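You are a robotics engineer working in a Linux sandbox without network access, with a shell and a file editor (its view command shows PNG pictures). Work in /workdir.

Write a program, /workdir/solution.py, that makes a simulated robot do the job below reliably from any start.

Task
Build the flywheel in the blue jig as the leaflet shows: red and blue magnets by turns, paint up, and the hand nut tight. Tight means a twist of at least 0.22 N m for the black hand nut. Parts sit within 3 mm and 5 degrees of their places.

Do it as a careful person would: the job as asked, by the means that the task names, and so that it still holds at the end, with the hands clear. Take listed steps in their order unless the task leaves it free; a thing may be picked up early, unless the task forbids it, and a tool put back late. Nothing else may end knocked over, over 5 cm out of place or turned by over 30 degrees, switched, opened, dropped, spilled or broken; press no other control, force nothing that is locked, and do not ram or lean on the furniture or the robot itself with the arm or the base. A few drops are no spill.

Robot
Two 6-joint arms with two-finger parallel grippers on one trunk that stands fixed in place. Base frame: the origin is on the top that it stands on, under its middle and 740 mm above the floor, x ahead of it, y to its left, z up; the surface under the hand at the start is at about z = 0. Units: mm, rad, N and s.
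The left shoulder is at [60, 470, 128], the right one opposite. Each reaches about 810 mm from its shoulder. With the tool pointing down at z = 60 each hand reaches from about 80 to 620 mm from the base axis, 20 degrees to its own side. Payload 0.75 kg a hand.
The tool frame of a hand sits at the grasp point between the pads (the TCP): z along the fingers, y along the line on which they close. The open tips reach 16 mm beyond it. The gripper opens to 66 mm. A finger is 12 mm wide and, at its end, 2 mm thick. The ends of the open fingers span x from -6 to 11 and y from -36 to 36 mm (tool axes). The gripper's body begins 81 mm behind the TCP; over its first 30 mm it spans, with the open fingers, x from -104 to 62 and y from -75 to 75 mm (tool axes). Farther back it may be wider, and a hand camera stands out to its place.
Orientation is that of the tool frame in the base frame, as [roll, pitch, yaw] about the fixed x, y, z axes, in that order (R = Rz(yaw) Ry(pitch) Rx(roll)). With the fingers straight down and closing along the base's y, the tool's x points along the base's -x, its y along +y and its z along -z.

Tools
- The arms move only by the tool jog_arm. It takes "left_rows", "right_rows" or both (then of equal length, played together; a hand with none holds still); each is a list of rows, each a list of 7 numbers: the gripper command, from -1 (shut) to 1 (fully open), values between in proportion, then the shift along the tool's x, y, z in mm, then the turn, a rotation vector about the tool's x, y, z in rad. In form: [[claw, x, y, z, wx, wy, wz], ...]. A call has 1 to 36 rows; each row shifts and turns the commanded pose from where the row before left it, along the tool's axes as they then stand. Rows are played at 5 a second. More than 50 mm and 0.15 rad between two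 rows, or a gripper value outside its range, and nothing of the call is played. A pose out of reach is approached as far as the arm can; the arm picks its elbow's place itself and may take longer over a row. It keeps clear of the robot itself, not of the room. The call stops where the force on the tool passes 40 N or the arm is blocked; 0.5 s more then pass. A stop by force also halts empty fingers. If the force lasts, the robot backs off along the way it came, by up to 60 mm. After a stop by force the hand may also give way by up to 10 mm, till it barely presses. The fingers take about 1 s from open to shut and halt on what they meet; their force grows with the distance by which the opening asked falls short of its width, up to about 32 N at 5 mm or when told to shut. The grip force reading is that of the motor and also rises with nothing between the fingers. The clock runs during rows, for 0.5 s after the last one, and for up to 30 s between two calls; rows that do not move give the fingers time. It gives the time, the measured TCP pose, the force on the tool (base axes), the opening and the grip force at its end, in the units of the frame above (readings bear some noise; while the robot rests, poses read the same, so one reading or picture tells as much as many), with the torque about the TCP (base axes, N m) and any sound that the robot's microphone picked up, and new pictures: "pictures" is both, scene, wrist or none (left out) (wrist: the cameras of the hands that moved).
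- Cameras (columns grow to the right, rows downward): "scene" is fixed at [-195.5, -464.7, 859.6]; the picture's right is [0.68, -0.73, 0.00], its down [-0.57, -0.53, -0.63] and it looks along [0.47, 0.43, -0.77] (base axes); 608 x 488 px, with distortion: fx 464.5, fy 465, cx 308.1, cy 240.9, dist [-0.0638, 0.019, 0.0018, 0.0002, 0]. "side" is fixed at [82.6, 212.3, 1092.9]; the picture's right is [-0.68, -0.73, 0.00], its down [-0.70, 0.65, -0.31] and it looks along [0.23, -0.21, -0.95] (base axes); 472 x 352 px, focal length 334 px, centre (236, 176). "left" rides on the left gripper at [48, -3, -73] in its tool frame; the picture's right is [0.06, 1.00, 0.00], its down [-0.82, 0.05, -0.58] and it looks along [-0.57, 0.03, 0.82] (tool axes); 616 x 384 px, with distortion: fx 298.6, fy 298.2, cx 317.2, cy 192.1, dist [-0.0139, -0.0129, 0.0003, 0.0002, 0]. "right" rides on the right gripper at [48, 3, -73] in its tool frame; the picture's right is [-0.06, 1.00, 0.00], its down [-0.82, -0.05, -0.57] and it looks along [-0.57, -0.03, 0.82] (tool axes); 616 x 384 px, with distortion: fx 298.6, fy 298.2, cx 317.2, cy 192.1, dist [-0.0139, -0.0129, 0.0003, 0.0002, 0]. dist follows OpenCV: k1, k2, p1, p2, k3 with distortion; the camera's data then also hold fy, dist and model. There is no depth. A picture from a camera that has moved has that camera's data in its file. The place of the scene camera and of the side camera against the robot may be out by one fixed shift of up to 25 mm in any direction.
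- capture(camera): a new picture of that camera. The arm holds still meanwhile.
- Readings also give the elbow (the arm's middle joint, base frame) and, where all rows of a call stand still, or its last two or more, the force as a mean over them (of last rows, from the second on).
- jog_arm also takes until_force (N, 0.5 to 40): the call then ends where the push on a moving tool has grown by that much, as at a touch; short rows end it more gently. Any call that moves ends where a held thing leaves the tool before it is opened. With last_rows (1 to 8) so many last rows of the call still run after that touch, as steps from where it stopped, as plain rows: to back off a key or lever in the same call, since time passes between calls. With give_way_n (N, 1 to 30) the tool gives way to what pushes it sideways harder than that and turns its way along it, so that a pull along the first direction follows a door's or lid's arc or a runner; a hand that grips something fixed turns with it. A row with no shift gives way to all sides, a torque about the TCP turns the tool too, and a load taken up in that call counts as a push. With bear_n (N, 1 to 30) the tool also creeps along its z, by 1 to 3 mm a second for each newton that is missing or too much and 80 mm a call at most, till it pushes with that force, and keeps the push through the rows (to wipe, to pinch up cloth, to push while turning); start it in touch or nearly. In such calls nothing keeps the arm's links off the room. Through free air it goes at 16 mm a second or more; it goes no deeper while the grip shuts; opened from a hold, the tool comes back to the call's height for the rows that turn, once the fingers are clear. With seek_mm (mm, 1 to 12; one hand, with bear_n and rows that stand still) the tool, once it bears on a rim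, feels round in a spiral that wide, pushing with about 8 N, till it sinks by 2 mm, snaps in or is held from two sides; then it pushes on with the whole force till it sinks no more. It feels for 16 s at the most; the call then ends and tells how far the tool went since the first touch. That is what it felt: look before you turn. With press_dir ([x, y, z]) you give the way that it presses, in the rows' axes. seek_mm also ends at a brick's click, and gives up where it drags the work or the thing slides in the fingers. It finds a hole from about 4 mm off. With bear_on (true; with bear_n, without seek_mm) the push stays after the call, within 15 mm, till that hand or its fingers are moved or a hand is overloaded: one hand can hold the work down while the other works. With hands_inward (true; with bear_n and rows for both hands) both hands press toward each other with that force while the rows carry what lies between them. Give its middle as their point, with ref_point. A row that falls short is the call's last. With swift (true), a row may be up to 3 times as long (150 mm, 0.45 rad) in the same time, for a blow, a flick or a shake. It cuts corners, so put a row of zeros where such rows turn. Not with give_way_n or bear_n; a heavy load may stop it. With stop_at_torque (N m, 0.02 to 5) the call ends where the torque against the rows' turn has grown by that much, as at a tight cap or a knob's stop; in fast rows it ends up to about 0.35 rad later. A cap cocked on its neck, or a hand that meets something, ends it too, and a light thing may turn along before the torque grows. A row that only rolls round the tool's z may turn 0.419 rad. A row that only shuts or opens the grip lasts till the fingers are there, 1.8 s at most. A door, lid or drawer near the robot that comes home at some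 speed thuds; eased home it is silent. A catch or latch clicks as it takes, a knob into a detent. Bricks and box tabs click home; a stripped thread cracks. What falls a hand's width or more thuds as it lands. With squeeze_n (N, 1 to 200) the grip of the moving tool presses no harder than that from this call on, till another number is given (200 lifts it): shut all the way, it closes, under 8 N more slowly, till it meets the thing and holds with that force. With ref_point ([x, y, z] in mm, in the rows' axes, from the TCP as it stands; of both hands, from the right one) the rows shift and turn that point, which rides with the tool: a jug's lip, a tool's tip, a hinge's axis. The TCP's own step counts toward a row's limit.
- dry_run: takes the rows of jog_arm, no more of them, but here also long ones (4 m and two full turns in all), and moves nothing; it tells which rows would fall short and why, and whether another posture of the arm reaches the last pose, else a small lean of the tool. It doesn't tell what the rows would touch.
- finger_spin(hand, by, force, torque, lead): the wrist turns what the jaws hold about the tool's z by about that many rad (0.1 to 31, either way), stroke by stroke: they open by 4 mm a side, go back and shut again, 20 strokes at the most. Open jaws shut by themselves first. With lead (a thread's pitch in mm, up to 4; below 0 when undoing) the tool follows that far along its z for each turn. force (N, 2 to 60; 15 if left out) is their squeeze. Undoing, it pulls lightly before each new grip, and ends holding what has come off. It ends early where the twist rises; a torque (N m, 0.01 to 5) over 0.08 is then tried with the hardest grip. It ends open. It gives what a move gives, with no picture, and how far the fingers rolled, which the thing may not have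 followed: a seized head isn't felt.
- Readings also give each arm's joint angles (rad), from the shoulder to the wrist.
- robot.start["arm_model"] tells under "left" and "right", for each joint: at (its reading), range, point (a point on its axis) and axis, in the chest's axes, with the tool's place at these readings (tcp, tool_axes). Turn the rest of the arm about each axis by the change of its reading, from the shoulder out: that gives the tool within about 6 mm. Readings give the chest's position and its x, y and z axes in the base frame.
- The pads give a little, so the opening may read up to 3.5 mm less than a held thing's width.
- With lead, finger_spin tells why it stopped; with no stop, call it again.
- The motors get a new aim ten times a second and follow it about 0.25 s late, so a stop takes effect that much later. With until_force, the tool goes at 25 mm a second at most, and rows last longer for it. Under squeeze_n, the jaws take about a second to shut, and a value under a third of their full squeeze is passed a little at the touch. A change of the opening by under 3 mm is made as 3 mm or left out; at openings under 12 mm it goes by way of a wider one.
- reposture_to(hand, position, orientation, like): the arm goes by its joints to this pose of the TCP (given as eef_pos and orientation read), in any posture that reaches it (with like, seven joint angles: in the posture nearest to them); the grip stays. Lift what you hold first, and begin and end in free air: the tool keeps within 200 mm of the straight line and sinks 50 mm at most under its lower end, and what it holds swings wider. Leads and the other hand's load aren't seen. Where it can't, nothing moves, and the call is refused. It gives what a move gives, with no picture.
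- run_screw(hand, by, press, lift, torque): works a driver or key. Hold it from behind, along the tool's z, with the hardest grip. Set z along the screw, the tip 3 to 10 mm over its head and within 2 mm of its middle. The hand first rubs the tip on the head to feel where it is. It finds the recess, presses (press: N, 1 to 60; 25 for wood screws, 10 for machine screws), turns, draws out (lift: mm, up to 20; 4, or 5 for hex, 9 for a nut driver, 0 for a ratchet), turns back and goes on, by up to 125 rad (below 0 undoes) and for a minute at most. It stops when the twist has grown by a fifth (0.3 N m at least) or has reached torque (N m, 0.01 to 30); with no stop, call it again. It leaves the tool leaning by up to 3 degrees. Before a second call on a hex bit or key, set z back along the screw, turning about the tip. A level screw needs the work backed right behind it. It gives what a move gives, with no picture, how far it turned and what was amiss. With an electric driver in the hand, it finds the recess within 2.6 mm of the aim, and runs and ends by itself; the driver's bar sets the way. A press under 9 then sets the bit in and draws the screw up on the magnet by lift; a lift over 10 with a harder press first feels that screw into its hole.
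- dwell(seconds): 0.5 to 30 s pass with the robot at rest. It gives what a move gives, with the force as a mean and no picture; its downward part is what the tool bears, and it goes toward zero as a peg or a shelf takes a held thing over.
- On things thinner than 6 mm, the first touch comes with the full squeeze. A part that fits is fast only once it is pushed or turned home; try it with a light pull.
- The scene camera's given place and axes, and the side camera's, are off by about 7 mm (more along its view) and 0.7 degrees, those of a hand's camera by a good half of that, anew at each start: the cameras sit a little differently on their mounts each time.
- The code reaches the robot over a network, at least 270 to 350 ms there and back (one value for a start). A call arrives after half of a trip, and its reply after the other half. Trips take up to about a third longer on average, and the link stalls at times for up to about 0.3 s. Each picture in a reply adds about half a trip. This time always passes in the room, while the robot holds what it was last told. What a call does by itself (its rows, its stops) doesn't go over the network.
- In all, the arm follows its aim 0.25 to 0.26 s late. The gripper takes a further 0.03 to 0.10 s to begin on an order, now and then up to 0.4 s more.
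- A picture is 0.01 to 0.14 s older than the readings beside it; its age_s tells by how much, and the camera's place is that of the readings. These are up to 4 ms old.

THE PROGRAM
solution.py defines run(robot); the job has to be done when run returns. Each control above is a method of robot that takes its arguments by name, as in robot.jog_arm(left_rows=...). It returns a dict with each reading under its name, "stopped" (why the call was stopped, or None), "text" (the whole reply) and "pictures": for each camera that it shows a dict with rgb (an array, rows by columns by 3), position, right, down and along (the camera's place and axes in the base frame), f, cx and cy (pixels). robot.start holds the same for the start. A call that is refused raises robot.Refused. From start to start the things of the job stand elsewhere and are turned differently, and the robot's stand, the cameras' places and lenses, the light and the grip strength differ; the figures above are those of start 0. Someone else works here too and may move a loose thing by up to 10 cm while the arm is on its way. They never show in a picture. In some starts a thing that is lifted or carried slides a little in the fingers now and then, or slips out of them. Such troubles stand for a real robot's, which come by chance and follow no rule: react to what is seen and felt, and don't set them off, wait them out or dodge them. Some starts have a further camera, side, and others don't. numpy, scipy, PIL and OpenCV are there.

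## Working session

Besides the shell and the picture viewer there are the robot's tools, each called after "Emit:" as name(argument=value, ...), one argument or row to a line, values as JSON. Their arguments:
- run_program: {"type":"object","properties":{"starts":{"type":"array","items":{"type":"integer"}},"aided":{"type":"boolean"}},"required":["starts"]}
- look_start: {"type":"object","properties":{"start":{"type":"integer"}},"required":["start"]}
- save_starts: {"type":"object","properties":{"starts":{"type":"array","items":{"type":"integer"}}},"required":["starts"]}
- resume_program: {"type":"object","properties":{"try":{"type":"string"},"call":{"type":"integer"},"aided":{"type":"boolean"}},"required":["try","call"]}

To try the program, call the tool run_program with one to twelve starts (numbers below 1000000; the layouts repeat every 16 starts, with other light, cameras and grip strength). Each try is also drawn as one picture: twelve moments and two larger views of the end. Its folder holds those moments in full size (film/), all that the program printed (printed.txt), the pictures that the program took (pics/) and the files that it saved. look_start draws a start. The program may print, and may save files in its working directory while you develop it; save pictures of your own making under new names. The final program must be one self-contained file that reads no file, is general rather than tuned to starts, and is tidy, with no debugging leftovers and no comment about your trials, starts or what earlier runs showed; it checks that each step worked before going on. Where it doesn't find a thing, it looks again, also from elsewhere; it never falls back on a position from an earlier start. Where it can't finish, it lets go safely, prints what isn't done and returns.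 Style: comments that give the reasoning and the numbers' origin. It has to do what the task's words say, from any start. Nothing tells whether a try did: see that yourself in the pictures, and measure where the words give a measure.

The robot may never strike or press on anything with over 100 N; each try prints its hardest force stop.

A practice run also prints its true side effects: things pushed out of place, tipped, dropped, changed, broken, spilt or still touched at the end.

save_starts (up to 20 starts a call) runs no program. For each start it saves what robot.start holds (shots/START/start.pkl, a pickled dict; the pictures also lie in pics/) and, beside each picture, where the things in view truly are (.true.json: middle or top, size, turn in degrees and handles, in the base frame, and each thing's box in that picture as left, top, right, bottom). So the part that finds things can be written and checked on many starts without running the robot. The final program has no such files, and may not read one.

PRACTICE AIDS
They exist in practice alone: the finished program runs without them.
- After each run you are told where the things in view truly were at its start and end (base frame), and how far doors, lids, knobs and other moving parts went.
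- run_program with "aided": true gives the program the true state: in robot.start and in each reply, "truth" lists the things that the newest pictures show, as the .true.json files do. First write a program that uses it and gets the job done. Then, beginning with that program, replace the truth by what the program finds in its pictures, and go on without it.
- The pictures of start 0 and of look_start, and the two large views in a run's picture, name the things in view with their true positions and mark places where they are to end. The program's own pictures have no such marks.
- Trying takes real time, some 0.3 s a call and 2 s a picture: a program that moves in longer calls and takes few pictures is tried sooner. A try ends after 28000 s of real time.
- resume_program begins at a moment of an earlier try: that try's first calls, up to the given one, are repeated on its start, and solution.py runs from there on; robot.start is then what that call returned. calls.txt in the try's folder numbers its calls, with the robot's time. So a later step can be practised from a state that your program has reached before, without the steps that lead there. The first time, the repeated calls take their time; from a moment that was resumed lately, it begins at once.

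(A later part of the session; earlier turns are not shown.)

```bash
cd /workdir/runs/002_start0; ls -R | head -60; cut -c1-400 printed.txt; cat calls.txt | cut -c1-200
```

```text
.:
calls.txt
film
film.png
pics
printed.txt
solution.py

./film:
00_0s.png
01_0s.png
02_6s.png
03_6s.png
04_11s.png
05_11s.png
06_17s.png
07_17s.png
08_19s.png
09_19s.png
10_19s.png
11_19s.png

./pics:
000_left.json
000_left.png
000_right.json
000_right.png
000_scene.json
000_scene.png
000_side.json
000_side.png
006_right.json
006_right.png
007_right.json
007_right.png
008_right.json
008_right.png
010_right.json
010_right.png
011_right.json
011_right.png
012_right.json
012_right.png
014_right.json
014_right.png
014_scene.json
014_scene.png
['Refused', 'start']
right t 0.9 cmd [ 337.5 -244.9  274.1] err [0.  0.1 0. ] [-0.   0.1  0. ] [-1.0, -0.8, -0.8] None [0.681, 0.014, 0.0, 1.401, 0.003, 1.74, 0.674]
right t 1.9 cmd [ 337.5 -244.9  274.1] err [0.  0.1 0. ] [-0.   0.1  0. ] [-0.7, -1.3, 0.0] None [0.681, 0.014, 0.0, 1.401, 0.003, 1.74, 0.674]
right t 2.9 cmd [ 337.5 -244.9  274.1] err [0.  0.1 0.1] [0.1 0.1 0.1] [-0.9, -0.7, -0.8] None [0.681, 0.014, 0.0, 1.401, 0.003, 1.74, 0.674]
time_s: 2.9
left_eef_pos: [281.1, 62.3, 280.7]
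left_orientation: [3.128, -0.009, 3.135]
left_contact_force: [-1.7, 3.7, -1.8]
left_mean force: [-1.96, 3.83, -2.07]
left_moment: [0.01, -0.08, 0.04]
left_grip_width: 65.9
left_gripper_force: 0.1
left_joint angles: [1.073, 0.468, 0.0, 0.723, 0.002, 1.967, 1.066]
left_elbow: [150.0, 303.9, 369.0]
right_eef_pos: [337.5, -244.8, 274.2]
right_orientation: [-3.136, -0.012, -3.136]
right_contact_force: [-0.9, -0.7, -0.8]
right_mean force: [-0.33, -0.6, -1.1]
right_moment: [-0.01, -0.13, -0.03]
right_grip_width: 65.9
right_gripper_force: 0.0
right_joint angles: [0.681, 0.014, 0.0, 1.401, 0.003, 1.74, 0.674]
right_elbow: [108.9, -430.1, 427.1]
right joints allow a turn about the tool's z of: [2.269, -3.665]
chest position: [0.2, -0.2, 127.9]
chest axes: [[1.0, 0.0, 0.0], [0.0, 1.0, 0.0], [0.0, 0.0, 1.0]]
dict_keys(['stopped', 'text', 'time_s', 'left_eef_pos', 'left_orientation', 'left_contact_force', 'left_mean force', 'left_moment', 'left_grip_width', 'left_gripper_force', 'left_joint angles', 'left_elbow', 'right_eef_pos', 'right_orientation', 'right_contact_force', 'right_mean force', 'right_moment', 'right_grip_width', 'right_gripper_force', 'right_joint angles', 'right_elbow', "right joints a
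left t 5.5 cmd [300. 330. 280.] err [ 1.4 -0.1 -0.3] [-0.2 -0.   0.2] [7.2, -4.7, 3.5] None [0.525, -0.253, 0.0, 1.67, 0.003, 1.724, 0.527]
right t 7.5 cmd [ 470. -140.  250.] err [-0.9  0.4  0.7] [ 0.1  0.4 -0. ] [-12.1, -11.0, -8.2] None [0.744, 0.513, 0.0, 0.773, -0.171, 1.663, 0.712]
right t 9.3 cmd [ 410. -140.  170.] err [ 0.8  1.4 -8.4] [-1.   1.1  0.1] [10.7, 12.3, 2.1] None [0.834, 0.332, 0.0, 1.363, -0.195, 1.3, 0.869]
right t 11.2 cmd [470. -40. 250.] err [-13.7 -27.6 -21.8] [ 0.1  0.1 -0.1] [-4.1, -5.4, -1.5] None [0.86, 0.843, 0.0, 0.25, -0.204, 1.873, 0.785]
right t 13.1 cmd [410. -40. 170.] err [-15.4 -25.5 -32.2] [-1.3  1.1 -0. ] [10.2, 14.6, 1.5] None [0.96, 0.518, 0.0, 1.145, -0.215, 1.36, 0.988]
right t 14.8 cmd [470.  60. 250.] err [-45.2 -77.9 -62.6] [ 0.   0.1 -0.2] [-3.9, -6.9, -1.3] None [0.963, 0.911, 0.0, 0.265, -0.218, 1.812, 0.897]
right t 16.7 cmd [410.  60. 170.] err [-47.5 -78.8 -74.4] [-1.6  0.9  0.1] [9.1, 17.5, -0.8] None [1.063, 0.635, 0.0, 1.087, -0.234, 1.326, 1.103]
right t 18.6 cmd [380. -40. 250.] err [-45.1 -75.  -67.5] [-0.6  0.2 -0.2] [6.9, 11.4, 1.4] None [1.011, 0.218, 0.0, 1.461, -0.23, 1.339, 1.049]
time_s: 18.6
left_eef_pos: [299.9, 330.6, 279.4]
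left_orientation: [-3.138, -0.004, -3.14]
left_contact_force: [3.6, -2.5, 1.4]
left_moment: [0.11, -0.03, 0.04]
left_grip_width: 65.9
left_gripper_force: 0.1
left_joint angles: [0.524, -0.258, 0.0, 1.676, 0.005, 1.726, 0.525]
left_elbow: [44.1, 479.1, 432.9]
right_eef_pos: [334.9, -115.0, 182.5]
right_orientation: [-3.131, 0.258, 3.141]
right_contact_force: [6.9, 11.4, 1.4]
right_moment: [0.24, -0.23, 0.05]
right_grip_width: 65.9
right_gripper_force: 0.0
right_joint angles: [1.011, 0.218, 0.0, 1.461, -0.23, 1.339, 1.049]
right_elbow: [125.9, -366.0, 408.1]
right joints allow a turn about the tool's z of: [1.92, -4.014]
chest position: [0.2, -0.2, 127.9]
chest axes: [[1.0, 0.0, 0.0], [0.0, 1.0, 0.0], [0.0, 0.0, 1.0]]
{'stopped': None, 'text': 'right hand would fall short: row 1 (row 1: joint 6 at its end (1 is at the shoulder); short by 1.0 mm and 0.995 rad; another posture of the arm reaches the last pose)', 'right hand would fall short': 'row 1 (row 1: joint 6 at its end (1 is at the shoulder); short by 1.0 mm and 0.995 rad; another posture of the arm reaches the last pose)', 'truth': [{'name': 'flywheel cup
1 0.9 s jog_arm
2 1.9 s jog_arm
3 2.9 s jog_arm
4 5.5 s jog_arm
5 7.5 s jog_arm
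6 9.3 s jog_arm
7 11.2 s jog_arm
8 13.1 s jog_arm
9 14.8 s jog_arm
10 16.7 s jog_arm
11 18.6 s jog_arm
12 19.3 s dry_run
```

```bash
cd /workdir/runs/002_start0/pics; cat > /workdir/dev/mont.py <<'E'
import cv2,sys,numpy as np,os
def mont(files,out,cols=2,scale=1.5,rot=False,labels=None):
    ims=[]
    for k,f in enumerate(files):
        im=cv2.imread(f) if isinstance(f,str) else f
        if rot: im=im[::-1,::-1]
        im=cv2.resize(im,None,fx=scale,fy=scale,interpolation=cv2.INTER_CUBIC if scale>1 else cv2.INTER_AREA)
        lab=labels[k] if labels else (os.path.basename(f)[:-4] if isinstance(f,str) else str(k))
        cv2.putText(im,lab,(4,16),0,0.5,(0,0,0),3);cv2.putText(im,lab,(4,16),0,0.5,(0,255,255),1)
        ims.append(im)
    h=max(i.shape[0] for i in ims); w=max(i.shape[1] for i in ims)
    ims=[cv2.copyMakeBorder(i,0,h-i.shape[0],0,w-i.shape[1],0) for i in ims]
    while len(ims)%cols: ims.append(np.zeros_like(ims[0]))
    cv2.imwrite(out,np.vstack([np.hstack(ims[i:i+cols]) for i in range(0,len(ims),cols)]))
if __name__=='__main__':
    a=sys.argv[1:]
    mont(a[3:],'/tmp/m.png',int(a[0]),float(a[1]),int(a[2]))
E
python3 /workdir/dev/mont.py 2 1.5 1 006_right.png 008_right.png 011_right.png 012_right.png
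```

```text
(no output)
```

View /tmp/m.png

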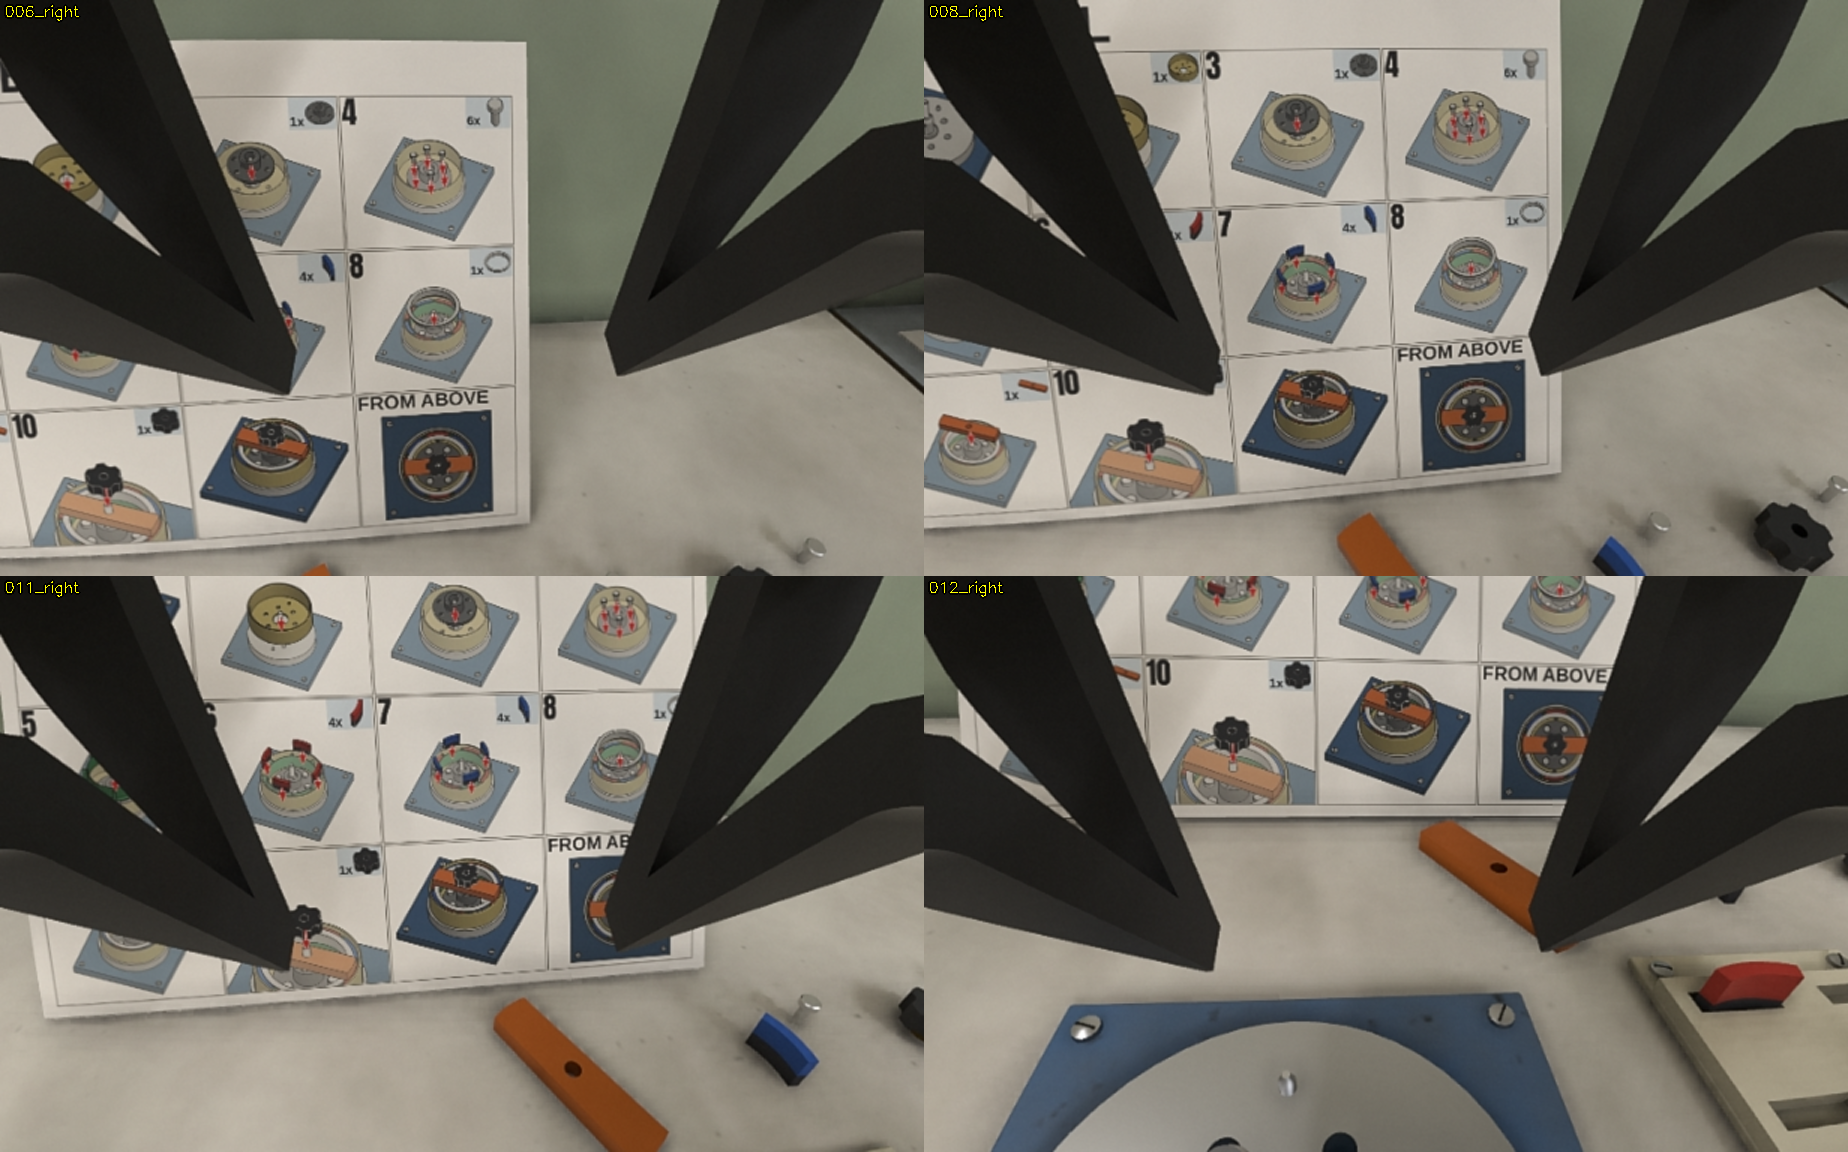

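```bash
cd /workdir && cat > dev/kin.py <<'E'
import pickle, numpy as np
from scipy.spatial.transform import Rotation as Rot
np.set_printoptions(precision=2,suppress=True,linewidth=150)
for s in (0,1,5):
  d=pickle.load(open(f'/workdir/shots/{s}/start.pkl','rb'))
  for h in ('left','right'):
    m=d['arm_model'][h]
    idx=[0,1,3,4,5,6]
    at=np.array(m['at'])[idx];P=np.array(m['point'])[idx];A=np.array(m['axis'])[idx]
    tcp=np.array(m['tcp']);T=np.array(m['tool_axes']).T
    # zero config
    R=np.eye(3);t=np.zeros(3);P0=[];A0=[]
    for i in range(6):
        P0.append(R@P[i]+t);A0.append(R@A[i])
        Ri=Rot.from_rotvec(-at[i]*A[i]/np.linalg.norm(A[i])).as_matrix()
        t=t+R@(P[i]-Ri@P[i]);R=R@Ri
    print(s,h);print(np.hstack([P0,A0]));print(R@tcp+t,(R@T).T.ravel())
E
python3 dev/kin.py
```

```text
0 left
[[ 60.   470.   -48.     0.     0.    -1.  ]
 [ 60.   470.     0.     0.     1.     0.  ]
 [119.55 469.97 300.04   0.     1.    -0.  ]
 [119.56 469.99 500.    -0.     0.    -1.  ]
 [119.57 470.04 600.01   0.     1.     0.  ]
 [119.55 469.97 704.72  -0.     0.    -1.  ]]
[119.47 469.96 799.73] [ 1. -0.  0.  0.  1.  0. -0. -0.  1.]
0 right
[[  60.   -470.    -48.      0.      0.      1.  ]
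 [  60.   -470.      0.     -0.      1.      0.  ]
 [ 119.56 -470.02  300.04   -0.      1.      0.  ]
 [ 119.57 -470.03  499.99    0.      0.      1.  ]
 [ 119.58 -469.95  600.02   -0.      1.     -0.  ]
 [ 119.56 -470.01  704.73    0.     -0.      1.  ]]
[ 119.53 -470.01  799.74] [ 1.  0.  0. -0.  1. -0. -0. -0.  1.]
1 left
[[ 60.   470.   -48.     0.     0.    -1.  ]
 [ 60.   470.    -0.    -0.     1.     0.  ]
 [119.55 470.03 300.03  -0.     1.     0.  ]
 [119.51 470.05 500.01  -0.    -0.    -1.  ]
 [119.53 470.02 600.1   -0.     1.    -0.  ]
 [119.56 470.05 704.91  -0.    -0.    -1.  ]]
[119.51 470.01 799.92] [ 1. -0.  0.  0.  1. -0. -0.  0.  1.]
1 right
[[  60.   -470.    -48.      0.      0.      1.  ]
 [  60.   -470.      0.      0.      1.      0.  ]
 [ 119.56 -470.04  300.      0.      1.     -0.  ]
 [ 119.59 -469.97  500.      0.     -0.      1.  ]
 [ 119.5  -469.97  600.01    0.      1.      0.  ]
 [ 119.51 -470.05  704.82    0.      0.      1.  ]]
[ 119.47 -469.97  799.83] [ 1.  0.  0. -0.  1.  0. -0.  0.  1.]
5 left
[[ 60.   470.   -48.     0.     0.    -1.  ]
 [ 60.   470.     0.    -0.     1.     0.  ]
 [119.51 469.98 300.01  -0.     1.     0.  ]
 [119.59 469.96 500.09   0.    -0.    -1.  ]
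 [119.51 469.95 600.07  -0.     1.     0.  ]
 [119.55 470.04 704.89  -0.     0.    -1.  ]]
[119.51 470.05 799.8 ] [ 1. -0.  0.  0.  1. -0. -0.  0.  1.]
5 right
[[  60.   -470.    -48.      0.      0.      1.  ]
 [  60.   -470.      0.      0.      1.      0.  ]
 [ 119.5  -470.02  300.02    0.      1.      0.  ]
 [ 119.51 -469.99  500.06    0.     -0.      1.  ]
 [ 119.47 -470.01  600.13   -0.      1.     -0.  ]
 [ 119.49 -470.    704.93    0.     -0.      1.  ]]
[ 119.5  -470.09  799.94] [ 1.  0.  0. -0.  1.  0. -0. -0.  1.]
```

```bash
cd /workdir && cat > dev/lib0.py <<'E'
import numpy as np, pickle, os
from scipy.spatial.transform import Rotation as Rot
np.set_printoptions(precision=2,suppress=True,linewidth=170)
def pose(r,h): return np.array(r[h+'_eef_pos'],float), Rot.from_euler('xyz',r[h+'_orientation']).as_matrix()
def Rz(a): return Rot.from_euler('z',a,degrees=True).as_matrix()
def Ry(a): return Rot.from_euler('y',a,degrees=True).as_matrix()
def Rx(a): return Rot.from_euler('x',a,degrees=True).as_matrix()
def Rdown(yaw=0,pitch=0):
    return Rz(yaw)@Ry(-pitch)@np.diag([-1.,1,-1])
def rv(R): return np.degrees(Rot.from_matrix(R).as_rotvec())
class A:
    def __init__(s,robot):
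        s.robot=robot; s.r=robot.start; s.cmd={h:pose(s.r,h) for h in('left','right')}; s.g={'left':1,'right':1}; s.log=[]
    def rows(s,h,p,R,g,step=30,n=None):
        p0,R0=s.cmd[h]; p=np.array(p,float)
        w=Rot.from_matrix(R0.T@R).as_rotvec()
        n=n or int(max(1,np.ceil(np.linalg.norm(p-p0)/step),np.ceil(np.linalg.norm(w)/0.13)))
        rows=[];Rk=R0
        for i in range(n):
            rows.append([g,*(Rk.T@(p-p0)/n),*(w/n)]); Rk=Rk@Rot.from_rotvec(w/n).as_matrix()
        s.cmd[h]=(p,R)
        return [[float(x) for x in q] for q in rows]
    def go(s,h,p=None,R=None,g=None,step=30,n=None,tag='',quiet=False,hold=0,**kw):
        if p is None: p=s.cmd[h][0]
        if R is None: R=s.cmd[h][1]
        if g is not None: s.g[h]=g
        rows=s.rows(h,p,R,s.g[h],step,n)+[[s.g[h],0,0,0,0,0,0]]*hold
        for i in range(0,len(rows),36):
            r=s.robot.jog_arm(**{h+'_rows':rows[i:i+36]},**(kw if i+36>=len(rows) else {}))
        s.r=r
        q,Q=pose(r,h)
        if not quiet: print(tag,h[0],'t',r['time_s'],'cmd',np.array(p,float),'err',q-p,rv(Q@R.T).round(1),'F',r[h+'_contact_force'],'w',r[h+'_grip_width'],r[h+'_gripper_force'],r['stopped'] or '')
        if r.get('pictures'): s.keep(r,h,tag)
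        return r
    def keep(s,r,h,tag):
        s.log.append(dict(tag=tag,hand=h,**{k:v for k,v in r.items()}))
    def snap(s,h,tag=''):
        r=s.robot.capture(camera=h); s.keep(r,h,tag); return r
    def save(s): pickle.dump(s.log,open('log.pkl','wb'))
E
cat > solution.py <<'E'
import sys; sys.path.insert(0,'/workdir/dev')
from lib0 import *
import time
def run(robot):
    a=A(robot); h='right'
    a.go('left',[250,400,280],Rdown())
    a.go(h,[330,-200,150],Rdown())
    for i in range(4): a.go(h)
    print('small steps')
    for d in ([1,0,0],[-1,0,0],[0,1,0],[0,-1,0],[0,0,1],[0,0,-1]):
        for i in range(6): a.go(h,a.cmd[h][0]+np.array(d)*1.0)
    print('5mm steps')
    for d in ([1,0,0],[-1,0,0],[0,1,0],[0,-1,0],[0,0,1],[0,0,-1]):
        for i in range(3): a.go(h,a.cmd[h][0]+np.array(d)*5.0)
    t=time.time();r=a.snap(h);print(time.time()-t,r.keys(),r['time_s'])
    a.go(h,[430,-110,150],Rdown(0,15))
    a.go(h,[520,-110,130],Rdown(0,15),pictures='wrist')
    a.go(h,[430,-110,200],Rdown(0,15))
    a.go(h,[330,-300,250],Rdown(0,15))
    h='left'
    a.go(h,[430,110,200],Rdown(0,15))
    for p in ([500,110,130],[500,50,110],[500,110,80]):
        a.go(h,p,Rdown(0,25),pictures='wrist')
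    a.save()
E
```

```text
(no output)
```

Emit:
run_program(
  starts=[0],
)

```text
start 0: the program crashed; ended at 64 s after 61 calls; force stops 0; side effects: none; picture: runs/003_start0/film.png
truly, at the start (base frame, mm): flywheel cup middle [128.0, 111.0, 17.0], turned -151.0 degrees; flywheel hub middle [367.0, 200.0, 12.0], turned -51.0 degrees; steel rivet middle [104.0, -267.0, 11.0], turned 154.0 degrees; steel rivet middle [246.0, -328.0, 11.0], turned 41.0 degrees; steel rivet middle [503.0, -369.0, 11.0], turned -135.0 degrees; steel rivet middle [498.0, -237.0, 11.0], turned 97.0 degrees; steel rivet middle [386.0, -385.0, 11.0], turned -64.0 degrees; steel rivet middle [217.0, -385.0, 11.0], turned 83.0 degrees; magnet cage middle [338.0, 350.0, 13.0], turned -63.0 degrees; red magnet middle [122.0, -22.0, 12.0], turned 180.0 degrees; blue magnet middle [181.0, -236.0, 12.0], turned -100.0 degrees; red magnet middle [309.0, -152.0, 17.0], turned 0.0 degrees; blue magnet middle [302.0, -251.0, 12.0], turned -17.0 degrees; red magnet middle [224.0, -99.0, 12.0], turned 100.0 degrees; blue magnet middle [351.0, -208.0, 17.0], turned 0.0 degrees; red magnet middle [393.0, -152.0, 17.0], turned 0.0 degrees
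truly, at the end (base frame, mm): flywheel cup middle [128.0, 111.0, 17.0], turned -151.0 degrees; flywheel hub middle [367.0, 200.0, 12.0], turned -51.0 degrees; steel rivet middle [104.0, -267.0, 11.0], turned 154.0 degrees; steel rivet middle [246.0, -328.0, 11.0], turned 41.0 degrees; steel rivet middle [498.0, -237.0, 11.0], turned 97.0 degrees; steel rivet middle [386.0, -385.0, 11.0], turned -64.0 degrees; steel rivet middle [217.0, -385.0, 11.0], turned 83.0 degrees; magnet cage middle [338.0, 350.0, 13.0], turned -63.0 degrees; red magnet middle [122.0, -22.0, 12.0], turned 180.0 degrees; blue magnet middle [181.0, -236.0, 12.0], turned -100.0 degrees; red magnet middle [309.0, -152.0, 17.0], turned 0.0 degrees; blue magnet middle [302.0, -251.0, 12.0], turned -17.0 degrees; red magnet middle [224.0, -99.0, 12.0], turned 100.0 degrees; blue magnet middle [351.0, -208.0, 17.0], turned 0.0 degrees; red magnet middle [393.0, -152.0, 17.0], turned 0.0 degrees; blue magnet middle [476.0, -204.0, 12.0], turned -76.0 degrees
44.3 cmd [ 330. -200.  151.] err [ 1.1  0.9 -1. ] [-0.1  0.3  0.1] F [4.5, 4.2, 3.5] w 65.9 0.0 
 r t 45.3 cmd [ 330. -200.  150.] err [ 0.8  0.6 -0.8] [-0.1  0.3  0.1] F [4.9, 4.8, 4.3] w 65.9 0.0 
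5mm steps
 r t 46.3 cmd [ 335. -200.  150.] err [-2.  -1.5 -0.7] [-0.1  0.3  0.1] F [-3.7, -2.8, -0.9] w 65.9 0.1 
 r t 47.3 cmd [ 340. -200.  150.] err [-2.6 -1.8 -0.5] [0.1 0.2 0.1] F [-6.2, -6.0, -1.5] w 65.9 0.1 
 r t 48.4 cmd [ 345. -200.  150.] err [-1.5 -0.4  0.3] [0.2 0.  0.1] F [-7.7, -6.4, -2.4] w 65.9 0.1 
 r t 49.4 cmd [ 340. -200.  150.] err [ 2.4  0.2 -0.1] [0.2 0.1 0.2] F [4.1, 3.3, 3.7] w 65.9 0.0 
 r t 50.4 cmd [ 335. -200.  150.] err [ 2.2 -0.2 -4.4] [-0.4  0.7  0.2] F [8.7, 7.7, 1.8] w 65.9 0.2 
 r t 51.4 cmd [ 330. -200.  150.] err [ 1.6  0.3 -5.8] [-0.5  0.8  0.3] F [8.8, 8.1, 0.9] w 65.9 0.0 
 r t 52.4 cmd [ 330. -195.  150.] err [ 0.4 -1.  -3.9] [-0.3  0.5  0.2] F [-2.5, -3.5, -4.6] w 65.9 0.1 
 r t 53.4 cmd [ 330. -190.  150.] err [ 0.1 -1.8 -0.3] [0.1 0.1 0.2] F [-5.1, -6.7, -2.8] w 65.9 0.1 
 r t 54.4 cmd [ 330. -185.  150.] err [-0.4 -0.7  0.3] [0.2 0.  0.3] F [-6.6, -6.8, -2.9] w 65.9 0.0 
 r t 55.4 cmd [ 330. -190.  150.] err [ 1.   3.  -0.2] [0.2 0.1 0.1] F [4.0, 3.2, 2.0] w 65.9 0.0 
 r t 56.4 cmd [ 330. -195.  150.] err [ 0.5  2.  -5.2] [-0.5  0.7 -0. ] F [8.6, 8.6, 1.1] w 65.9 0.1 
 r t 57.4 cmd [ 330. -200.  150.] err [ 0.7  1.8 -5. ] [-0.5  0.8  0.1] F [8.8, 8.6, 0.7] w 65.9 0.0 
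 r t 58.4 cmd [ 330. -200.  155.] err [ 0.   1.  -8.8] [-0.6  0.8  0.1] F [3.8, 3.8, -4.1] w 65.9 0.1 
 r t 59.4 cmd [ 330. -200.  160.] err [-1.2 -0.4 -9.1] [-0.7  1.   0.1] F [1.1, 1.6, -6.0] w 65.9 0.1 
 r t 60.5 cmd [ 330. -200.  165.] err [-0.4  0.3 -9. ] [-0.7  1.   0.1] F [1.4, 1.5, -5.7] w 65.9 0.1 
 r t 61.5 cmd [ 330. -200.  160.] err [ 0.4  1.2 -3.7] [-0.5  0.7  0.1] F [8.8, 7.8, 1.2] w 65.9 0.0 
 r t 62.5 cmd [ 330. -200.  155.] err [ 0.8  1.7 -0.9] [-0.1  0.4  0.1] F [5.8, 5.3, 2.5] w 65.9 0.1 
 r t 63.5 cmd [ 330. -200.  150.] err [ 0.3  1.3 -0.5] [-0.1  0.3  0.1] F [4.5, 5.3, 3.5] w 65.9 0.1 
Traceback (most recent call last):
  File "solution.py", line 15, in run
    t=time.time();r=a.snap(h);print(time.time()-t,r.keys(),r['time_s'])
                                                           ~^^^^^^^^^^
KeyError: 'time_s'
```

```bash
cd /workdir/runs/003_start0; cut -c1-150 printed.txt | head -46
```

```text
 l t 3.1 cmd [250. 400. 280.] err [ 2.8  0.6 -0.2] [-0.9 -0.   0.2] F [5.7, -2.5, 4.1] w 65.9 0.1 
 r t 4.9 cmd [ 330. -200.  150.] err [ 1.2 -0.9  4.8] [ 0.4 -0.2  0.3] F [0.9, 0.3, 4.7] w 65.9 0.0 
 r t 5.9 cmd [ 330. -200.  150.] err [ 1.5 -0.6  4. ] [ 0.4 -0.2  0.3] F [-0.1, 0.2, 3.7] w 65.9 0.0 
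 r t 6.9 cmd [ 330. -200.  150.] err [ 1.4 -0.6  3.8] [ 0.4 -0.2  0.3] F [0.6, -0.6, 4.2] w 65.9 0.0 
 r t 7.9 cmd [ 330. -200.  150.] err [ 1.4 -0.6  3.5] [ 0.4 -0.1  0.3] F [-0.3, -0.4, 4.7] w 65.9 0.0 
 r t 8.9 cmd [ 330. -200.  150.] err [ 1.1 -0.9  3.4] [ 0.4 -0.1  0.3] F [0.7, 0.2, 3.4] w 65.9 0.1 
small steps
 r t 9.9 cmd [ 331. -200.  150.] err [ 0.5 -0.9  2.1] [0.3 0.  0.3] F [-2.2, -4.4, 0.2] w 65.9 0.1 
 r t 10.9 cmd [ 332. -200.  150.] err [-0.4 -0.9  1.9] [0.2 0.  0.3] F [-3.7, -4.0, 0.2] w 65.9 0.1 
 r t 11.9 cmd [ 333. -200.  150.] err [-1.4 -0.6  0.7] [0.1 0.1 0.3] F [-5.9, -5.3, -1.4] w 65.9 0.2 
 r t 12.9 cmd [ 334. -200.  150.] err [-1.7 -1.   0.7] [0.1 0.1 0.2] F [-4.8, -4.9, -1.4] w 65.9 0.0 
 r t 14.0 cmd [ 335. -200.  150.] err [-2.1 -0.6 -0.1] [0.1 0.2 0.2] F [-6.6, -6.0, -2.2] w 65.9 0.1 
 r t 15.0 cmd [ 336. -200.  150.] err [-1.6 -0.3  0.1] [0.1 0.1 0.2] F [-7.4, -4.9, -3.5] w 65.9 0.0 
 r t 16.0 cmd [ 335. -200.  150.] err [-0.5 -0.2  0.2] [0.1 0.1 0.2] F [-5.5, -4.2, -1.9] w 65.9 0.1 
 r t 17.0 cmd [ 334. -200.  150.] err [ 0.6 -0.1  0.2] [0.1 0.1 0.2] F [-1.3, -1.4, -1.3] w 65.9 0.1 
 r t 18.0 cmd [ 333. -200.  150.] err [1.4 0.  0.2] [0.1 0.1 0.2] F [2.7, 2.6, 2.2] w 65.9 0.0 
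 r t 19.0 cmd [ 332. -200.  150.] err [2.2 0.  0.1] [0.1 0.1 0.2] F [3.0, 2.4, 1.7] w 65.9 0.0 
 r t 20.1 cmd [ 331. -200.  150.] err [ 2.7 -0.1 -0.3] [0.1 0.2 0.2] F [4.2, 3.1, 2.1] w 65.9 0.0 
 r t 21.1 cmd [ 330. -200.  150.] err [ 2.1  0.3 -1.3] [-0.1  0.3  0.3] F [5.1, 5.1, 1.9] w 65.9 0.0 
 r t 22.1 cmd [ 330. -199.  150.] err [ 1.9 -0.6 -1.3] [-0.1  0.3  0.1] F [2.2, 1.7, 0.0] w 65.9 0.0 
 r t 23.1 cmd [ 330. -198.  150.] err [ 1.1 -0.9 -1.3] [-0.1  0.3  0.3] F [0.5, 1.3, -0.1] w 65.9 0.2 
 r t 24.1 cmd [ 330. -197.  150.] err [ 0.4 -1.  -1.5] [-0.1  0.3  0.1] F [-1.6, -2.9, -1.4] w 65.9 0.0 
 r t 25.1 cmd [ 330. -196.  150.] err [ 0.4 -1.9 -1.4] [-0.1  0.3  0.1] F [-4.3, -5.6, -3.1] w 65.9 0.0 
 r t 26.1 cmd [ 330. -195.  150.] err [-0.4 -2.  -1. ] [-0.   0.3  0.1] F [-5.2, -5.6, -2.9] w 65.9 0.0 
 r t 27.1 cmd [ 330. -194.  150.] err [ 0.7 -1.9  0.4] [0.2 0.1 0.2] F [-6.5, -6.2, -3.1] w 65.9 0.1 
 r t 28.1 cmd [ 330. -195.  150.] err [ 0.8 -0.9  0.5] [0.2 0.1 0.2] F [-1.7, -2.2, -0.8] w 65.9 0.0 
 r t 29.1 cmd [ 330. -196.  150.] err [0.8 0.2 0.5] [0.2 0.1 0.2] F [-2.0, -2.0, -0.9] w 65.9 0.1 
 r t 30.2 cmd [ 330. -197.  150.] err [0.8 1.1 0.5] [0.2 0.1 0.2] F [1.7, 1.8, 0.5] w 65.9 0.0 
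 r t 31.2 cmd [ 330. -198.  150.] err [ 0.7  1.1 -0.1] [0.1 0.2 0.1] F [3.9, 4.9, 2.2] w 65.9 0.0 
 r t 32.2 cmd [ 330. -199.  150.] err [ 0.4  1.4 -1.1] [0.  0.3 0.1] F [5.5, 5.6, 1.4] w 65.9 0.0 
 r t 33.2 cmd [ 330. -200.  150.] err [ 0.2  1.3 -2. ] [-0.2  0.4  0.1] F [6.2, 6.2, 2.4] w 65.9 0.2 
 r t 34.2 cmd [ 330. -200.  151.] err [ 0.1  1.2 -3. ] [-0.2  0.4  0.1] F [5.7, 5.1, -0.7] w 65.9 0.0 
 r t 35.2 cmd [ 330. -200.  152.] err [ 0.1  1.1 -3.9] [-0.2  0.5  0.1] F [1.2, 1.0, -3.3] w 65.9 0.1 
 r t 36.2 cmd [ 330. -200.  153.] err [ 0.3  0.3 -4.8] [-0.3  0.6  0.1] F [-0.8, 0.7, -3.0] w 65.9 0.0 
 r t 37.2 cmd [ 330. -200.  154.] err [-0.1 -0.1 -5.6] [-0.4  0.7  0.1] F [1.2, 0.6, -3.9] w 65.9 0.1 
 r t 38.2 cmd [ 330. -200.  155.] err [ 0.  -0.1 -6.4] [-0.4  0.6  0.1] F [0.3, 0.6, -4.1] w 65.9 0.1 
 r t 39.2 cmd [ 330. -200.  156.] err [-0.2 -0.3 -6.3] [-0.4  0.7  0.1] F [-0.8, -1.7, -5.5] w 65.9 0.0 
 r t 40.3 cmd [ 330. -200.  155.] err [-0.1 -0.3 -5.1] [-0.4  0.7  0.1] F [3.1, 2.8, -1.6] w 65.9 0.0 
 r t 41.3 cmd [ 330. -200.  154.] err [-0.1 -0.3 -3.9] [-0.4  0.6  0.1] F [3.4, 4.1, -0.2] w 65.9 0.1 
 r t 42.3 cmd [ 330. -200.  153.] err [ 0.3  0.2 -2.9] [-0.2  0.5  0.1] F [5.4, 5.6, 3.1] w 65.9 0.0 
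 r t 43.3 cmd [ 330. -200.  152.] err [ 0.3  0.2 -1.9] [-0.2  0.5  0.1] F [2.9, 3.6, 1.5] w 65.9 0.0 
 r t 44.3 cmd [ 330. -200.  151.] err [ 1.1  0.9 -1. ] [-0.1  0.3  0.1] F [4.5, 4.2, 3.5] w 65.9 0.0 
 r t 45.3 cmd [ 330. -200.  150.] err [ 0.8  0.6 -0.8] [-0.1  0.3  0.1] F [4.9, 4.8, 4.3] w 65.9 0.0 
5mm steps
 r t 46.3 cmd [ 335. -200.  150.] err [-2.  -1.5 -0.7] [-0.1  0.3  0.1] F [-3.7, -2.8, -0.9] w 65.9 0.1 
 r t 47.3 cmd [ 340. -200.  150.] err [-2.6 -1.8 -0.5] [0.1 0.2 0.1] F [-6.2, -6.0, -1.5] w 65.9 0.1 
```

```bash
cd /workdir && cat > solution.py <<'E'
import sys; sys.path.insert(0,'/workdir/dev')
from lib0 import *
import time
def look(a,h,target,dist,yaw=0,pitch=0,tag=''):
    # put target on the camera ray 18 degrees above the picture's middle (between and beyond the fingers)
    R=Rdown(yaw,pitch); cam=np.array([48,3 if h=='right' else -3,-73.]); d=np.array([-np.sin(np.radians(22)),0,np.cos(np.radians(22))])
    p=np.array(target)-R@(cam+dist*d)
    return a.go(h,p,R,pictures='wrist',tag=tag,hold=1)
def run(robot):
    a=A(robot); h='right'
    a.go('left',[250,400,280],Rdown())
    a.go(h,[330,-200,150],Rdown())
    t=time.time();r=a.snap(h);print(time.time()-t,r.keys(),r['text'])
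    # jig
    look(a,h,[330,0,30],200,0,0,'jig')
    look(a,h,[330,0,30],170,0,-20,'jig')
    look(a,h,[330,0,30],170,60,-20,'jig')
    look(a,h,[330,0,30],170,60,10,'jig')
    look(a,h,[330,0,40],150,90,35,'jig')
    a.go(h,[330,-200,150],Rdown())
    look(a,h,[330,-180,10],200,0,-15,'rack')
    look(a,h,[302,-251,12],125,0,0,'mag')
    look(a,h,[302,-251,12],125,70,0,'mag')
    look(a,h,[246,-328,11],115,0,0,'riv')
    look(a,h,[246,-328,11],130,40,30,'riv')
    a.go(h,[380,-280,130],Rdown())
    look(a,h,[465,-310,12],130,0,0,'nut')
    look(a,h,[465,-310,12],140,30,30,'nut')
    look(a,h,[450,-100,8],150,0,0,'bar')
    a.go(h,[430,-110,150],Rdown(0,15))
    a.go(h,[510,-110,100],Rdown(0,15),pictures='wrist',tag='leaf')
    a.go(h,[430,-110,200],Rdown(0,15))
    a.go(h,[330,-300,250],Rdown(0,15))
    h='left'
    look(a,h,[338,350,13],170,0,-15,'cage')
    look(a,h,[338,350,13],170,-30,25,'cage')
    look(a,h,[367,200,12],140,-30,25,'hub')
    look(a,h,[367,200,12],130,-30,-15,'hub')
    look(a,h,[128,111,17],190,-70,-15,'cup')
    look(a,h,[128,111,17],170,-80,20,'cup')
    a.go(h,[330,250,200],Rdown(0,15))
    look(a,h,[510,320,10],160,0,-10,'ring')
    look(a,h,[510,320,10],160,0,25,'ring')
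    a.go(h,[430,110,200],Rdown(0,15))
    for p in ([500,110,130],[500,50,110],[500,110,80]):
        a.go(h,p,Rdown(0,25),pictures='wrist',tag='leaf')
    a.save()
E
```

```text
(no output)
```

Emit:
run_program(
  starts=[0],
  aided=true,
)

```text
start 0: the program ran to its end; ended at 77 s after 35 calls; force stops 1, the hardest at 59 N; side effects: none; picture: runs/004_start0/film.png
truly, at the start (base frame, mm): flywheel cup middle [128.0, 111.0, 17.0], turned -151.0 degrees; flywheel hub middle [367.0, 200.0, 12.0], turned -51.0 degrees; steel rivet middle [104.0, -267.0, 11.0], turned 154.0 degrees; steel rivet middle [246.0, -328.0, 11.0], turned 41.0 degrees; steel rivet middle [503.0, -369.0, 11.0], turned -135.0 degrees; steel rivet middle [498.0, -237.0, 11.0], turned 97.0 degrees; steel rivet middle [386.0, -385.0, 11.0], turned -64.0 degrees; steel rivet middle [217.0, -385.0, 11.0], turned 83.0 degrees; magnet cage middle [338.0, 350.0, 13.0], turned -63.0 degrees; red magnet middle [122.0, -22.0, 12.0], turned 180.0 degrees; blue magnet middle [181.0, -236.0, 12.0], turned -100.0 degrees; red magnet middle [309.0, -152.0, 17.0], turned 0.0 degrees; blue magnet middle [302.0, -251.0, 12.0], turned -17.0 degrees; red magnet middle [224.0, -99.0, 12.0], turned 100.0 degrees; blue magnet middle [351.0, -208.0, 17.0], turned 0.0 degrees; red magnet middle [393.0, -152.0, 17.0], turned 0.0 degrees
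truly, at the end (base frame, mm): flywheel cup middle [128.0, 111.0, 17.0], turned -151.0 degrees; flywheel hub middle [367.0, 200.0, 12.0], turned -51.0 degrees; steel rivet middle [112.0, -269.0, 4.0], turned 108.0 degrees; steel rivet middle [246.0, -328.0, 11.0], turned 41.0 degrees; steel rivet middle [503.0, -369.0, 11.0], turned -135.0 degrees; steel rivet middle [498.0, -237.0, 11.0], turned 97.0 degrees; steel rivet middle [217.0, -385.0, 11.0], turned 83.0 degrees; magnet cage middle [338.0, 350.0, 13.0], turned -63.0 degrees; blue magnet middle [185.0, -220.0, 4.0], turned -93.0 degrees; red magnet middle [309.0, -152.0, 17.0], turned 0.0 degrees; blue magnet middle [302.0, -251.0, 12.0], turned -17.0 degrees; red magnet middle [224.0, -99.0, 12.0], turned 100.0 degrees; blue magnet middle [351.0, -208.0, 17.0], turned 0.0 degrees; red magnet middle [393.0, -152.0, 17.0], turned 0.0 degrees; blue magnet middle [476.0, -204.0, 12.0], turned -76.0 degrees; magnet liner middle [542.0, 367.0, 8.0], turned 155.0 degrees
 130.] err [-291.    24.5  -68.2] [  5.3  17.1 -81.1] F [1.3, 7.0, -0.2] w 65.9 0.1 
nut r t 33.9 cmd [ 464.3  -313.     59.53] err [-386.9    30.9   -30.63] [  5.3  17.4 -81.4] F [3.4, 6.4, 0.2] w 65.9 0.0 
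nut r t 36.3 cmd [ 438.57 -328.72   58.97] err [-377.97   67.92  -23.47] [  5.6  17.5 -81.5] F [1.2, -6.2, -0.7] w 65.9 0.1 
bar r t 38.9 cmd [ 441.81 -103.     74.08] err [-222.31 -134.8   -44.48] [  0.7  12.7 -76.6] F [-1.2, -0.9, 10.7] w 64.6 0.1 stopped in row 9 (right hand): the force on the tool passed its limit at 59 N (the readings are from after the stop); the commanded pose is now the measured one
 r t 40.5 cmd [ 430. -110.  150.] err [-208.6 -129.7  -50.2] [  0.9  12.6 -76. ] F [0.7, 2.0, -6.6] w 65.9 0.0 
leaf r t 42.0 cmd [ 510. -110.  100.] err [-276.6 -196.6  -58. ] [  1.3  12.7 -76.1] F [5.3, 6.2, -1.2] w 65.9 0.0 
 r t 44.0 cmd [ 430. -110.  200.] err [-200.1 -136.7  -48.7] [  1.3  12.2 -75.8] F [-1.6, -1.4, -4.1] w 65.9 0.0 
 r t 46.4 cmd [ 330. -300.  250.] err [-297.9   94.6  -12. ] [  1.9  11.8 -75.7] F [0.4, -6.6, -3.7] w 65.9 0.0 
cage l t 48.8 cmd [344.75 353.    98.8 ] err [-1.35 -1.1  -1.6 ] [-0.7  0.4  0.5] F [-6.8, 3.2, -0.7] w 65.9 0.1 
cage l t 51.4 cmd [296.22 377.59  83.06] err [ 0.58 -1.89 -1.76] [-0.8  0.6  0.1] F [6.4, -3.3, 1.7] w 65.9 0.1 
hub l t 53.8 cmd [344.22 216.62  61.6 ] err [0.48 1.48 0.2 ] [-0.7  0.3  0.4] F [-4.8, 5.3, -1.1] w 65.9 0.1 
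hub l t 56.1 cmd [378.57 196.78  58.1 ] err [-0.37  0.02  1.  ] [-0.4  0.2  0.1] F [-9.5, 7.0, -0.6] w 65.9 0.1 
cup l t 59.1 cmd [132.3  107.97 122.65] err [ 1.3   1.23 -5.55] [ 0.8 -0.   0.2] F [-0.2, 1.0, -6.3] w 65.9 0.0 
cup l t 61.3 cmd [123.37 154.54  91.15] err [ 3.23 -1.54 -0.35] [ 0.4 -0.   0.4] F [2.5, -8.6, -0.1] w 65.9 0.1 
 l t 64.4 cmd [330. 250. 200.] err [-0.8  1.3 -0.4] [-0.9  0.4 -0.1] F [-5.3, 5.7, -3.6] w 65.9 0.1 
ring l t 67.0 cmd [511.33 323.    86.28] err [-1.33  1.   -1.98] [-0.7  0.4  0.3] F [-13.9, 4.8, -0.8] w 65.9 0.1 
ring l t 69.2 cmd [467.34 323.    73.24] err [ 0.36  0.   -7.24] [-0.4  1.5  0.5] F [9.9, -4.9, -2.1] w 65.9 0.0 
 l t 72.0 cmd [430. 110. 200.] err [-0.7  3.3 -0.3] [-0.3  0.4  0.1] F [-8.9, 10.2, -4.9] w 65.9 0.2 
leaf l t 73.6 cmd [500. 110. 130.] err [-0.8 -0.2  4.2] [-0.7  0.6  0.2] F [1.2, -1.0, 4.7] w 65.9 0.1 
leaf l t 75.2 cmd [500.  50. 110.] err [-0.1  1.9  0.1] [-0.3  0.9  0.2] F [-12.0, 14.9, -3.6] w 65.9 0.1 
leaf l t 76.7 cmd [500. 110.  80.] err [  1.1  -1.  -14.2] [0.6 1.8 0.3] F [13.5, -13.1, -2.3] w 65.9 0.1
```

```bash
cd /workdir/runs/004_start0; cut -c1-300 printed.txt | head -18; ls pics/*.png | tr '\n' ' '; python3 /workdir/dev/mont.py 2 1.5 1 $(ls pics/*right.png | sed -n 3,8p)
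```

```text
 l t 3.1 cmd [250. 400. 280.] err [ 2.8  0.6 -0.2] [-0.9 -0.   0.2] F [5.7, -2.5, 4.1] w 65.9 0.1 
 r t 4.9 cmd [ 330. -200.  150.] err [ 1.2 -0.9  4.8] [ 0.4 -0.2  0.3] F [0.9, 0.3, 4.7] w 65.9 0.0 
1.3174915313720703 dict_keys(['stopped', 'text', 'taken', 'truth', 'pictures']) taken
jig r t 7.8 cmd [303.08  -3.   142.44] err [ 0.02 -1.   -0.54] [-0.  -0.   0.4] F [-7.6, -14.0, -3.4] w 65.9 0.1 
jig r t 9.3 cmd [344.2   -3.   114.88] err [-2.2  -0.6   2.42] [-0.2 -3.   0. ] F [-6.1, -7.9, -0.9] w 65.9 0.0 
jig r t 10.5 cmd [339.7   10.8  114.88] err [  1.   -14.6    2.52] [  1.3  -2.5 -59.2] F [-3.2, -4.8, 0.5] w 65.9 0.0 
jig r t 12.8 cmd [317.53 -27.6  110.61] err [-23.53  22.4  -12.31] [ -0.5  -2.8 -58.4] F [7.4, 16.9, 0.1] w 65.9 0.0 
jig r t 15.1 cmd [333.   -44.61  89.43] err [-42.1   15.71  -8.93] [  0.2  -2.9 -59. ] F [3.7, 12.7, -3.3] w 65.9 0.0 
 r t 18.7 cmd [ 330. -200.  150.] err [-177.9   96.4  -12.7] [  0.9  -3.1 -58.1] F [2.5, 11.2, -1.6] w 65.9 0.1 
rack r t 20.3 cmd [ 333.1  -183.    125.57] err [-162.6    83.3   -10.27] [  0.7  -3.  -58.7] F [4.0, 10.6, 0.4] w 65.9 0.1 
mag r t 22.3 cmd [ 303.17 -254.     54.9 ] err [-205.27  144.1    -4.7 ] [  2.   -2.4 -58.7] F [-0.4, 0.7, 3.0] w 65.9 0.0 
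mag r t 25.4 cmd [ 305.22 -250.92   54.9 ] err [-204.12  139.22   -7.6 ] [  1.5  -2.9 -58.7] F [-0.2, -0.1, 1.8] w 65.9 0.0 
riv r t 28.6 cmd [ 250.92 -331.     44.63] err [-242.92  222.    -12.93] [  1.4  -3.4 -58.7] F [1.6, -8.4, 0.4] w 65.9 0.0 
riv r t 30.4 cmd [ 229.26 -345.96   51.82] err [-232.26  240.66  -18.42] [  5.4  17.3 -82. ] F [2.7, -11.0, 0.0] w 65.6 0.1 
 r t 32.7 cmd [ 380. -280.  130.] err [-291.    24.5  -68.2] [  5.3  17.1 -81.1] F [1.3, 7.0, -0.2] w 65.9 0.1 
nut r t 33.9 cmd [ 464.3  -313.     59.53] err [-386.9    30.9   -30.63] [  5.3  17.4 -81.4] F [3.4, 6.4, 0.2] w 65.9 0.0 
nut r t 36.3 cmd [ 438.57 -328.72   58.97] err [-377.97   67.92  -23.47] [  5.6  17.5 -81.5] F [1.2, -6.2, -0.7] w 65.9 0.1 
bar r t 38.9 cmd [ 441.81 -103.     74.08] err [-222.31 -134.8   -44.48] [  0.7  12.7 -76.6] F [-1.2, -0.9, 10.7] w 64.6 0.1 stopped in row 9 (right hand): the force on the tool passed its limit at 59 N (the readings are from after the stop); the commanded pose is now the measured one
pics/000_left.png pics/000_right.png pics/000_scene.png pics/000_side.png pics/003_right.png pics/005_right.png pics/006_right.png pics/007_right.png pics/009_right.png pics/010_right.png pics/013_right.png pics/014_right.png pics/015_right.png pics/017_right.png pics/018_right.png pics/021_right.png pics/022_right.png pics/023_right.png pics/026_right.png pics/030_left.png pics/031_left.png pics/033_left.png pics/034_left.png pics/035_left.png pics/037_left.png pics/040_left.png pics/041_left.png pics/044_left.png pics/045_left.png pics/046_left.png 
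```

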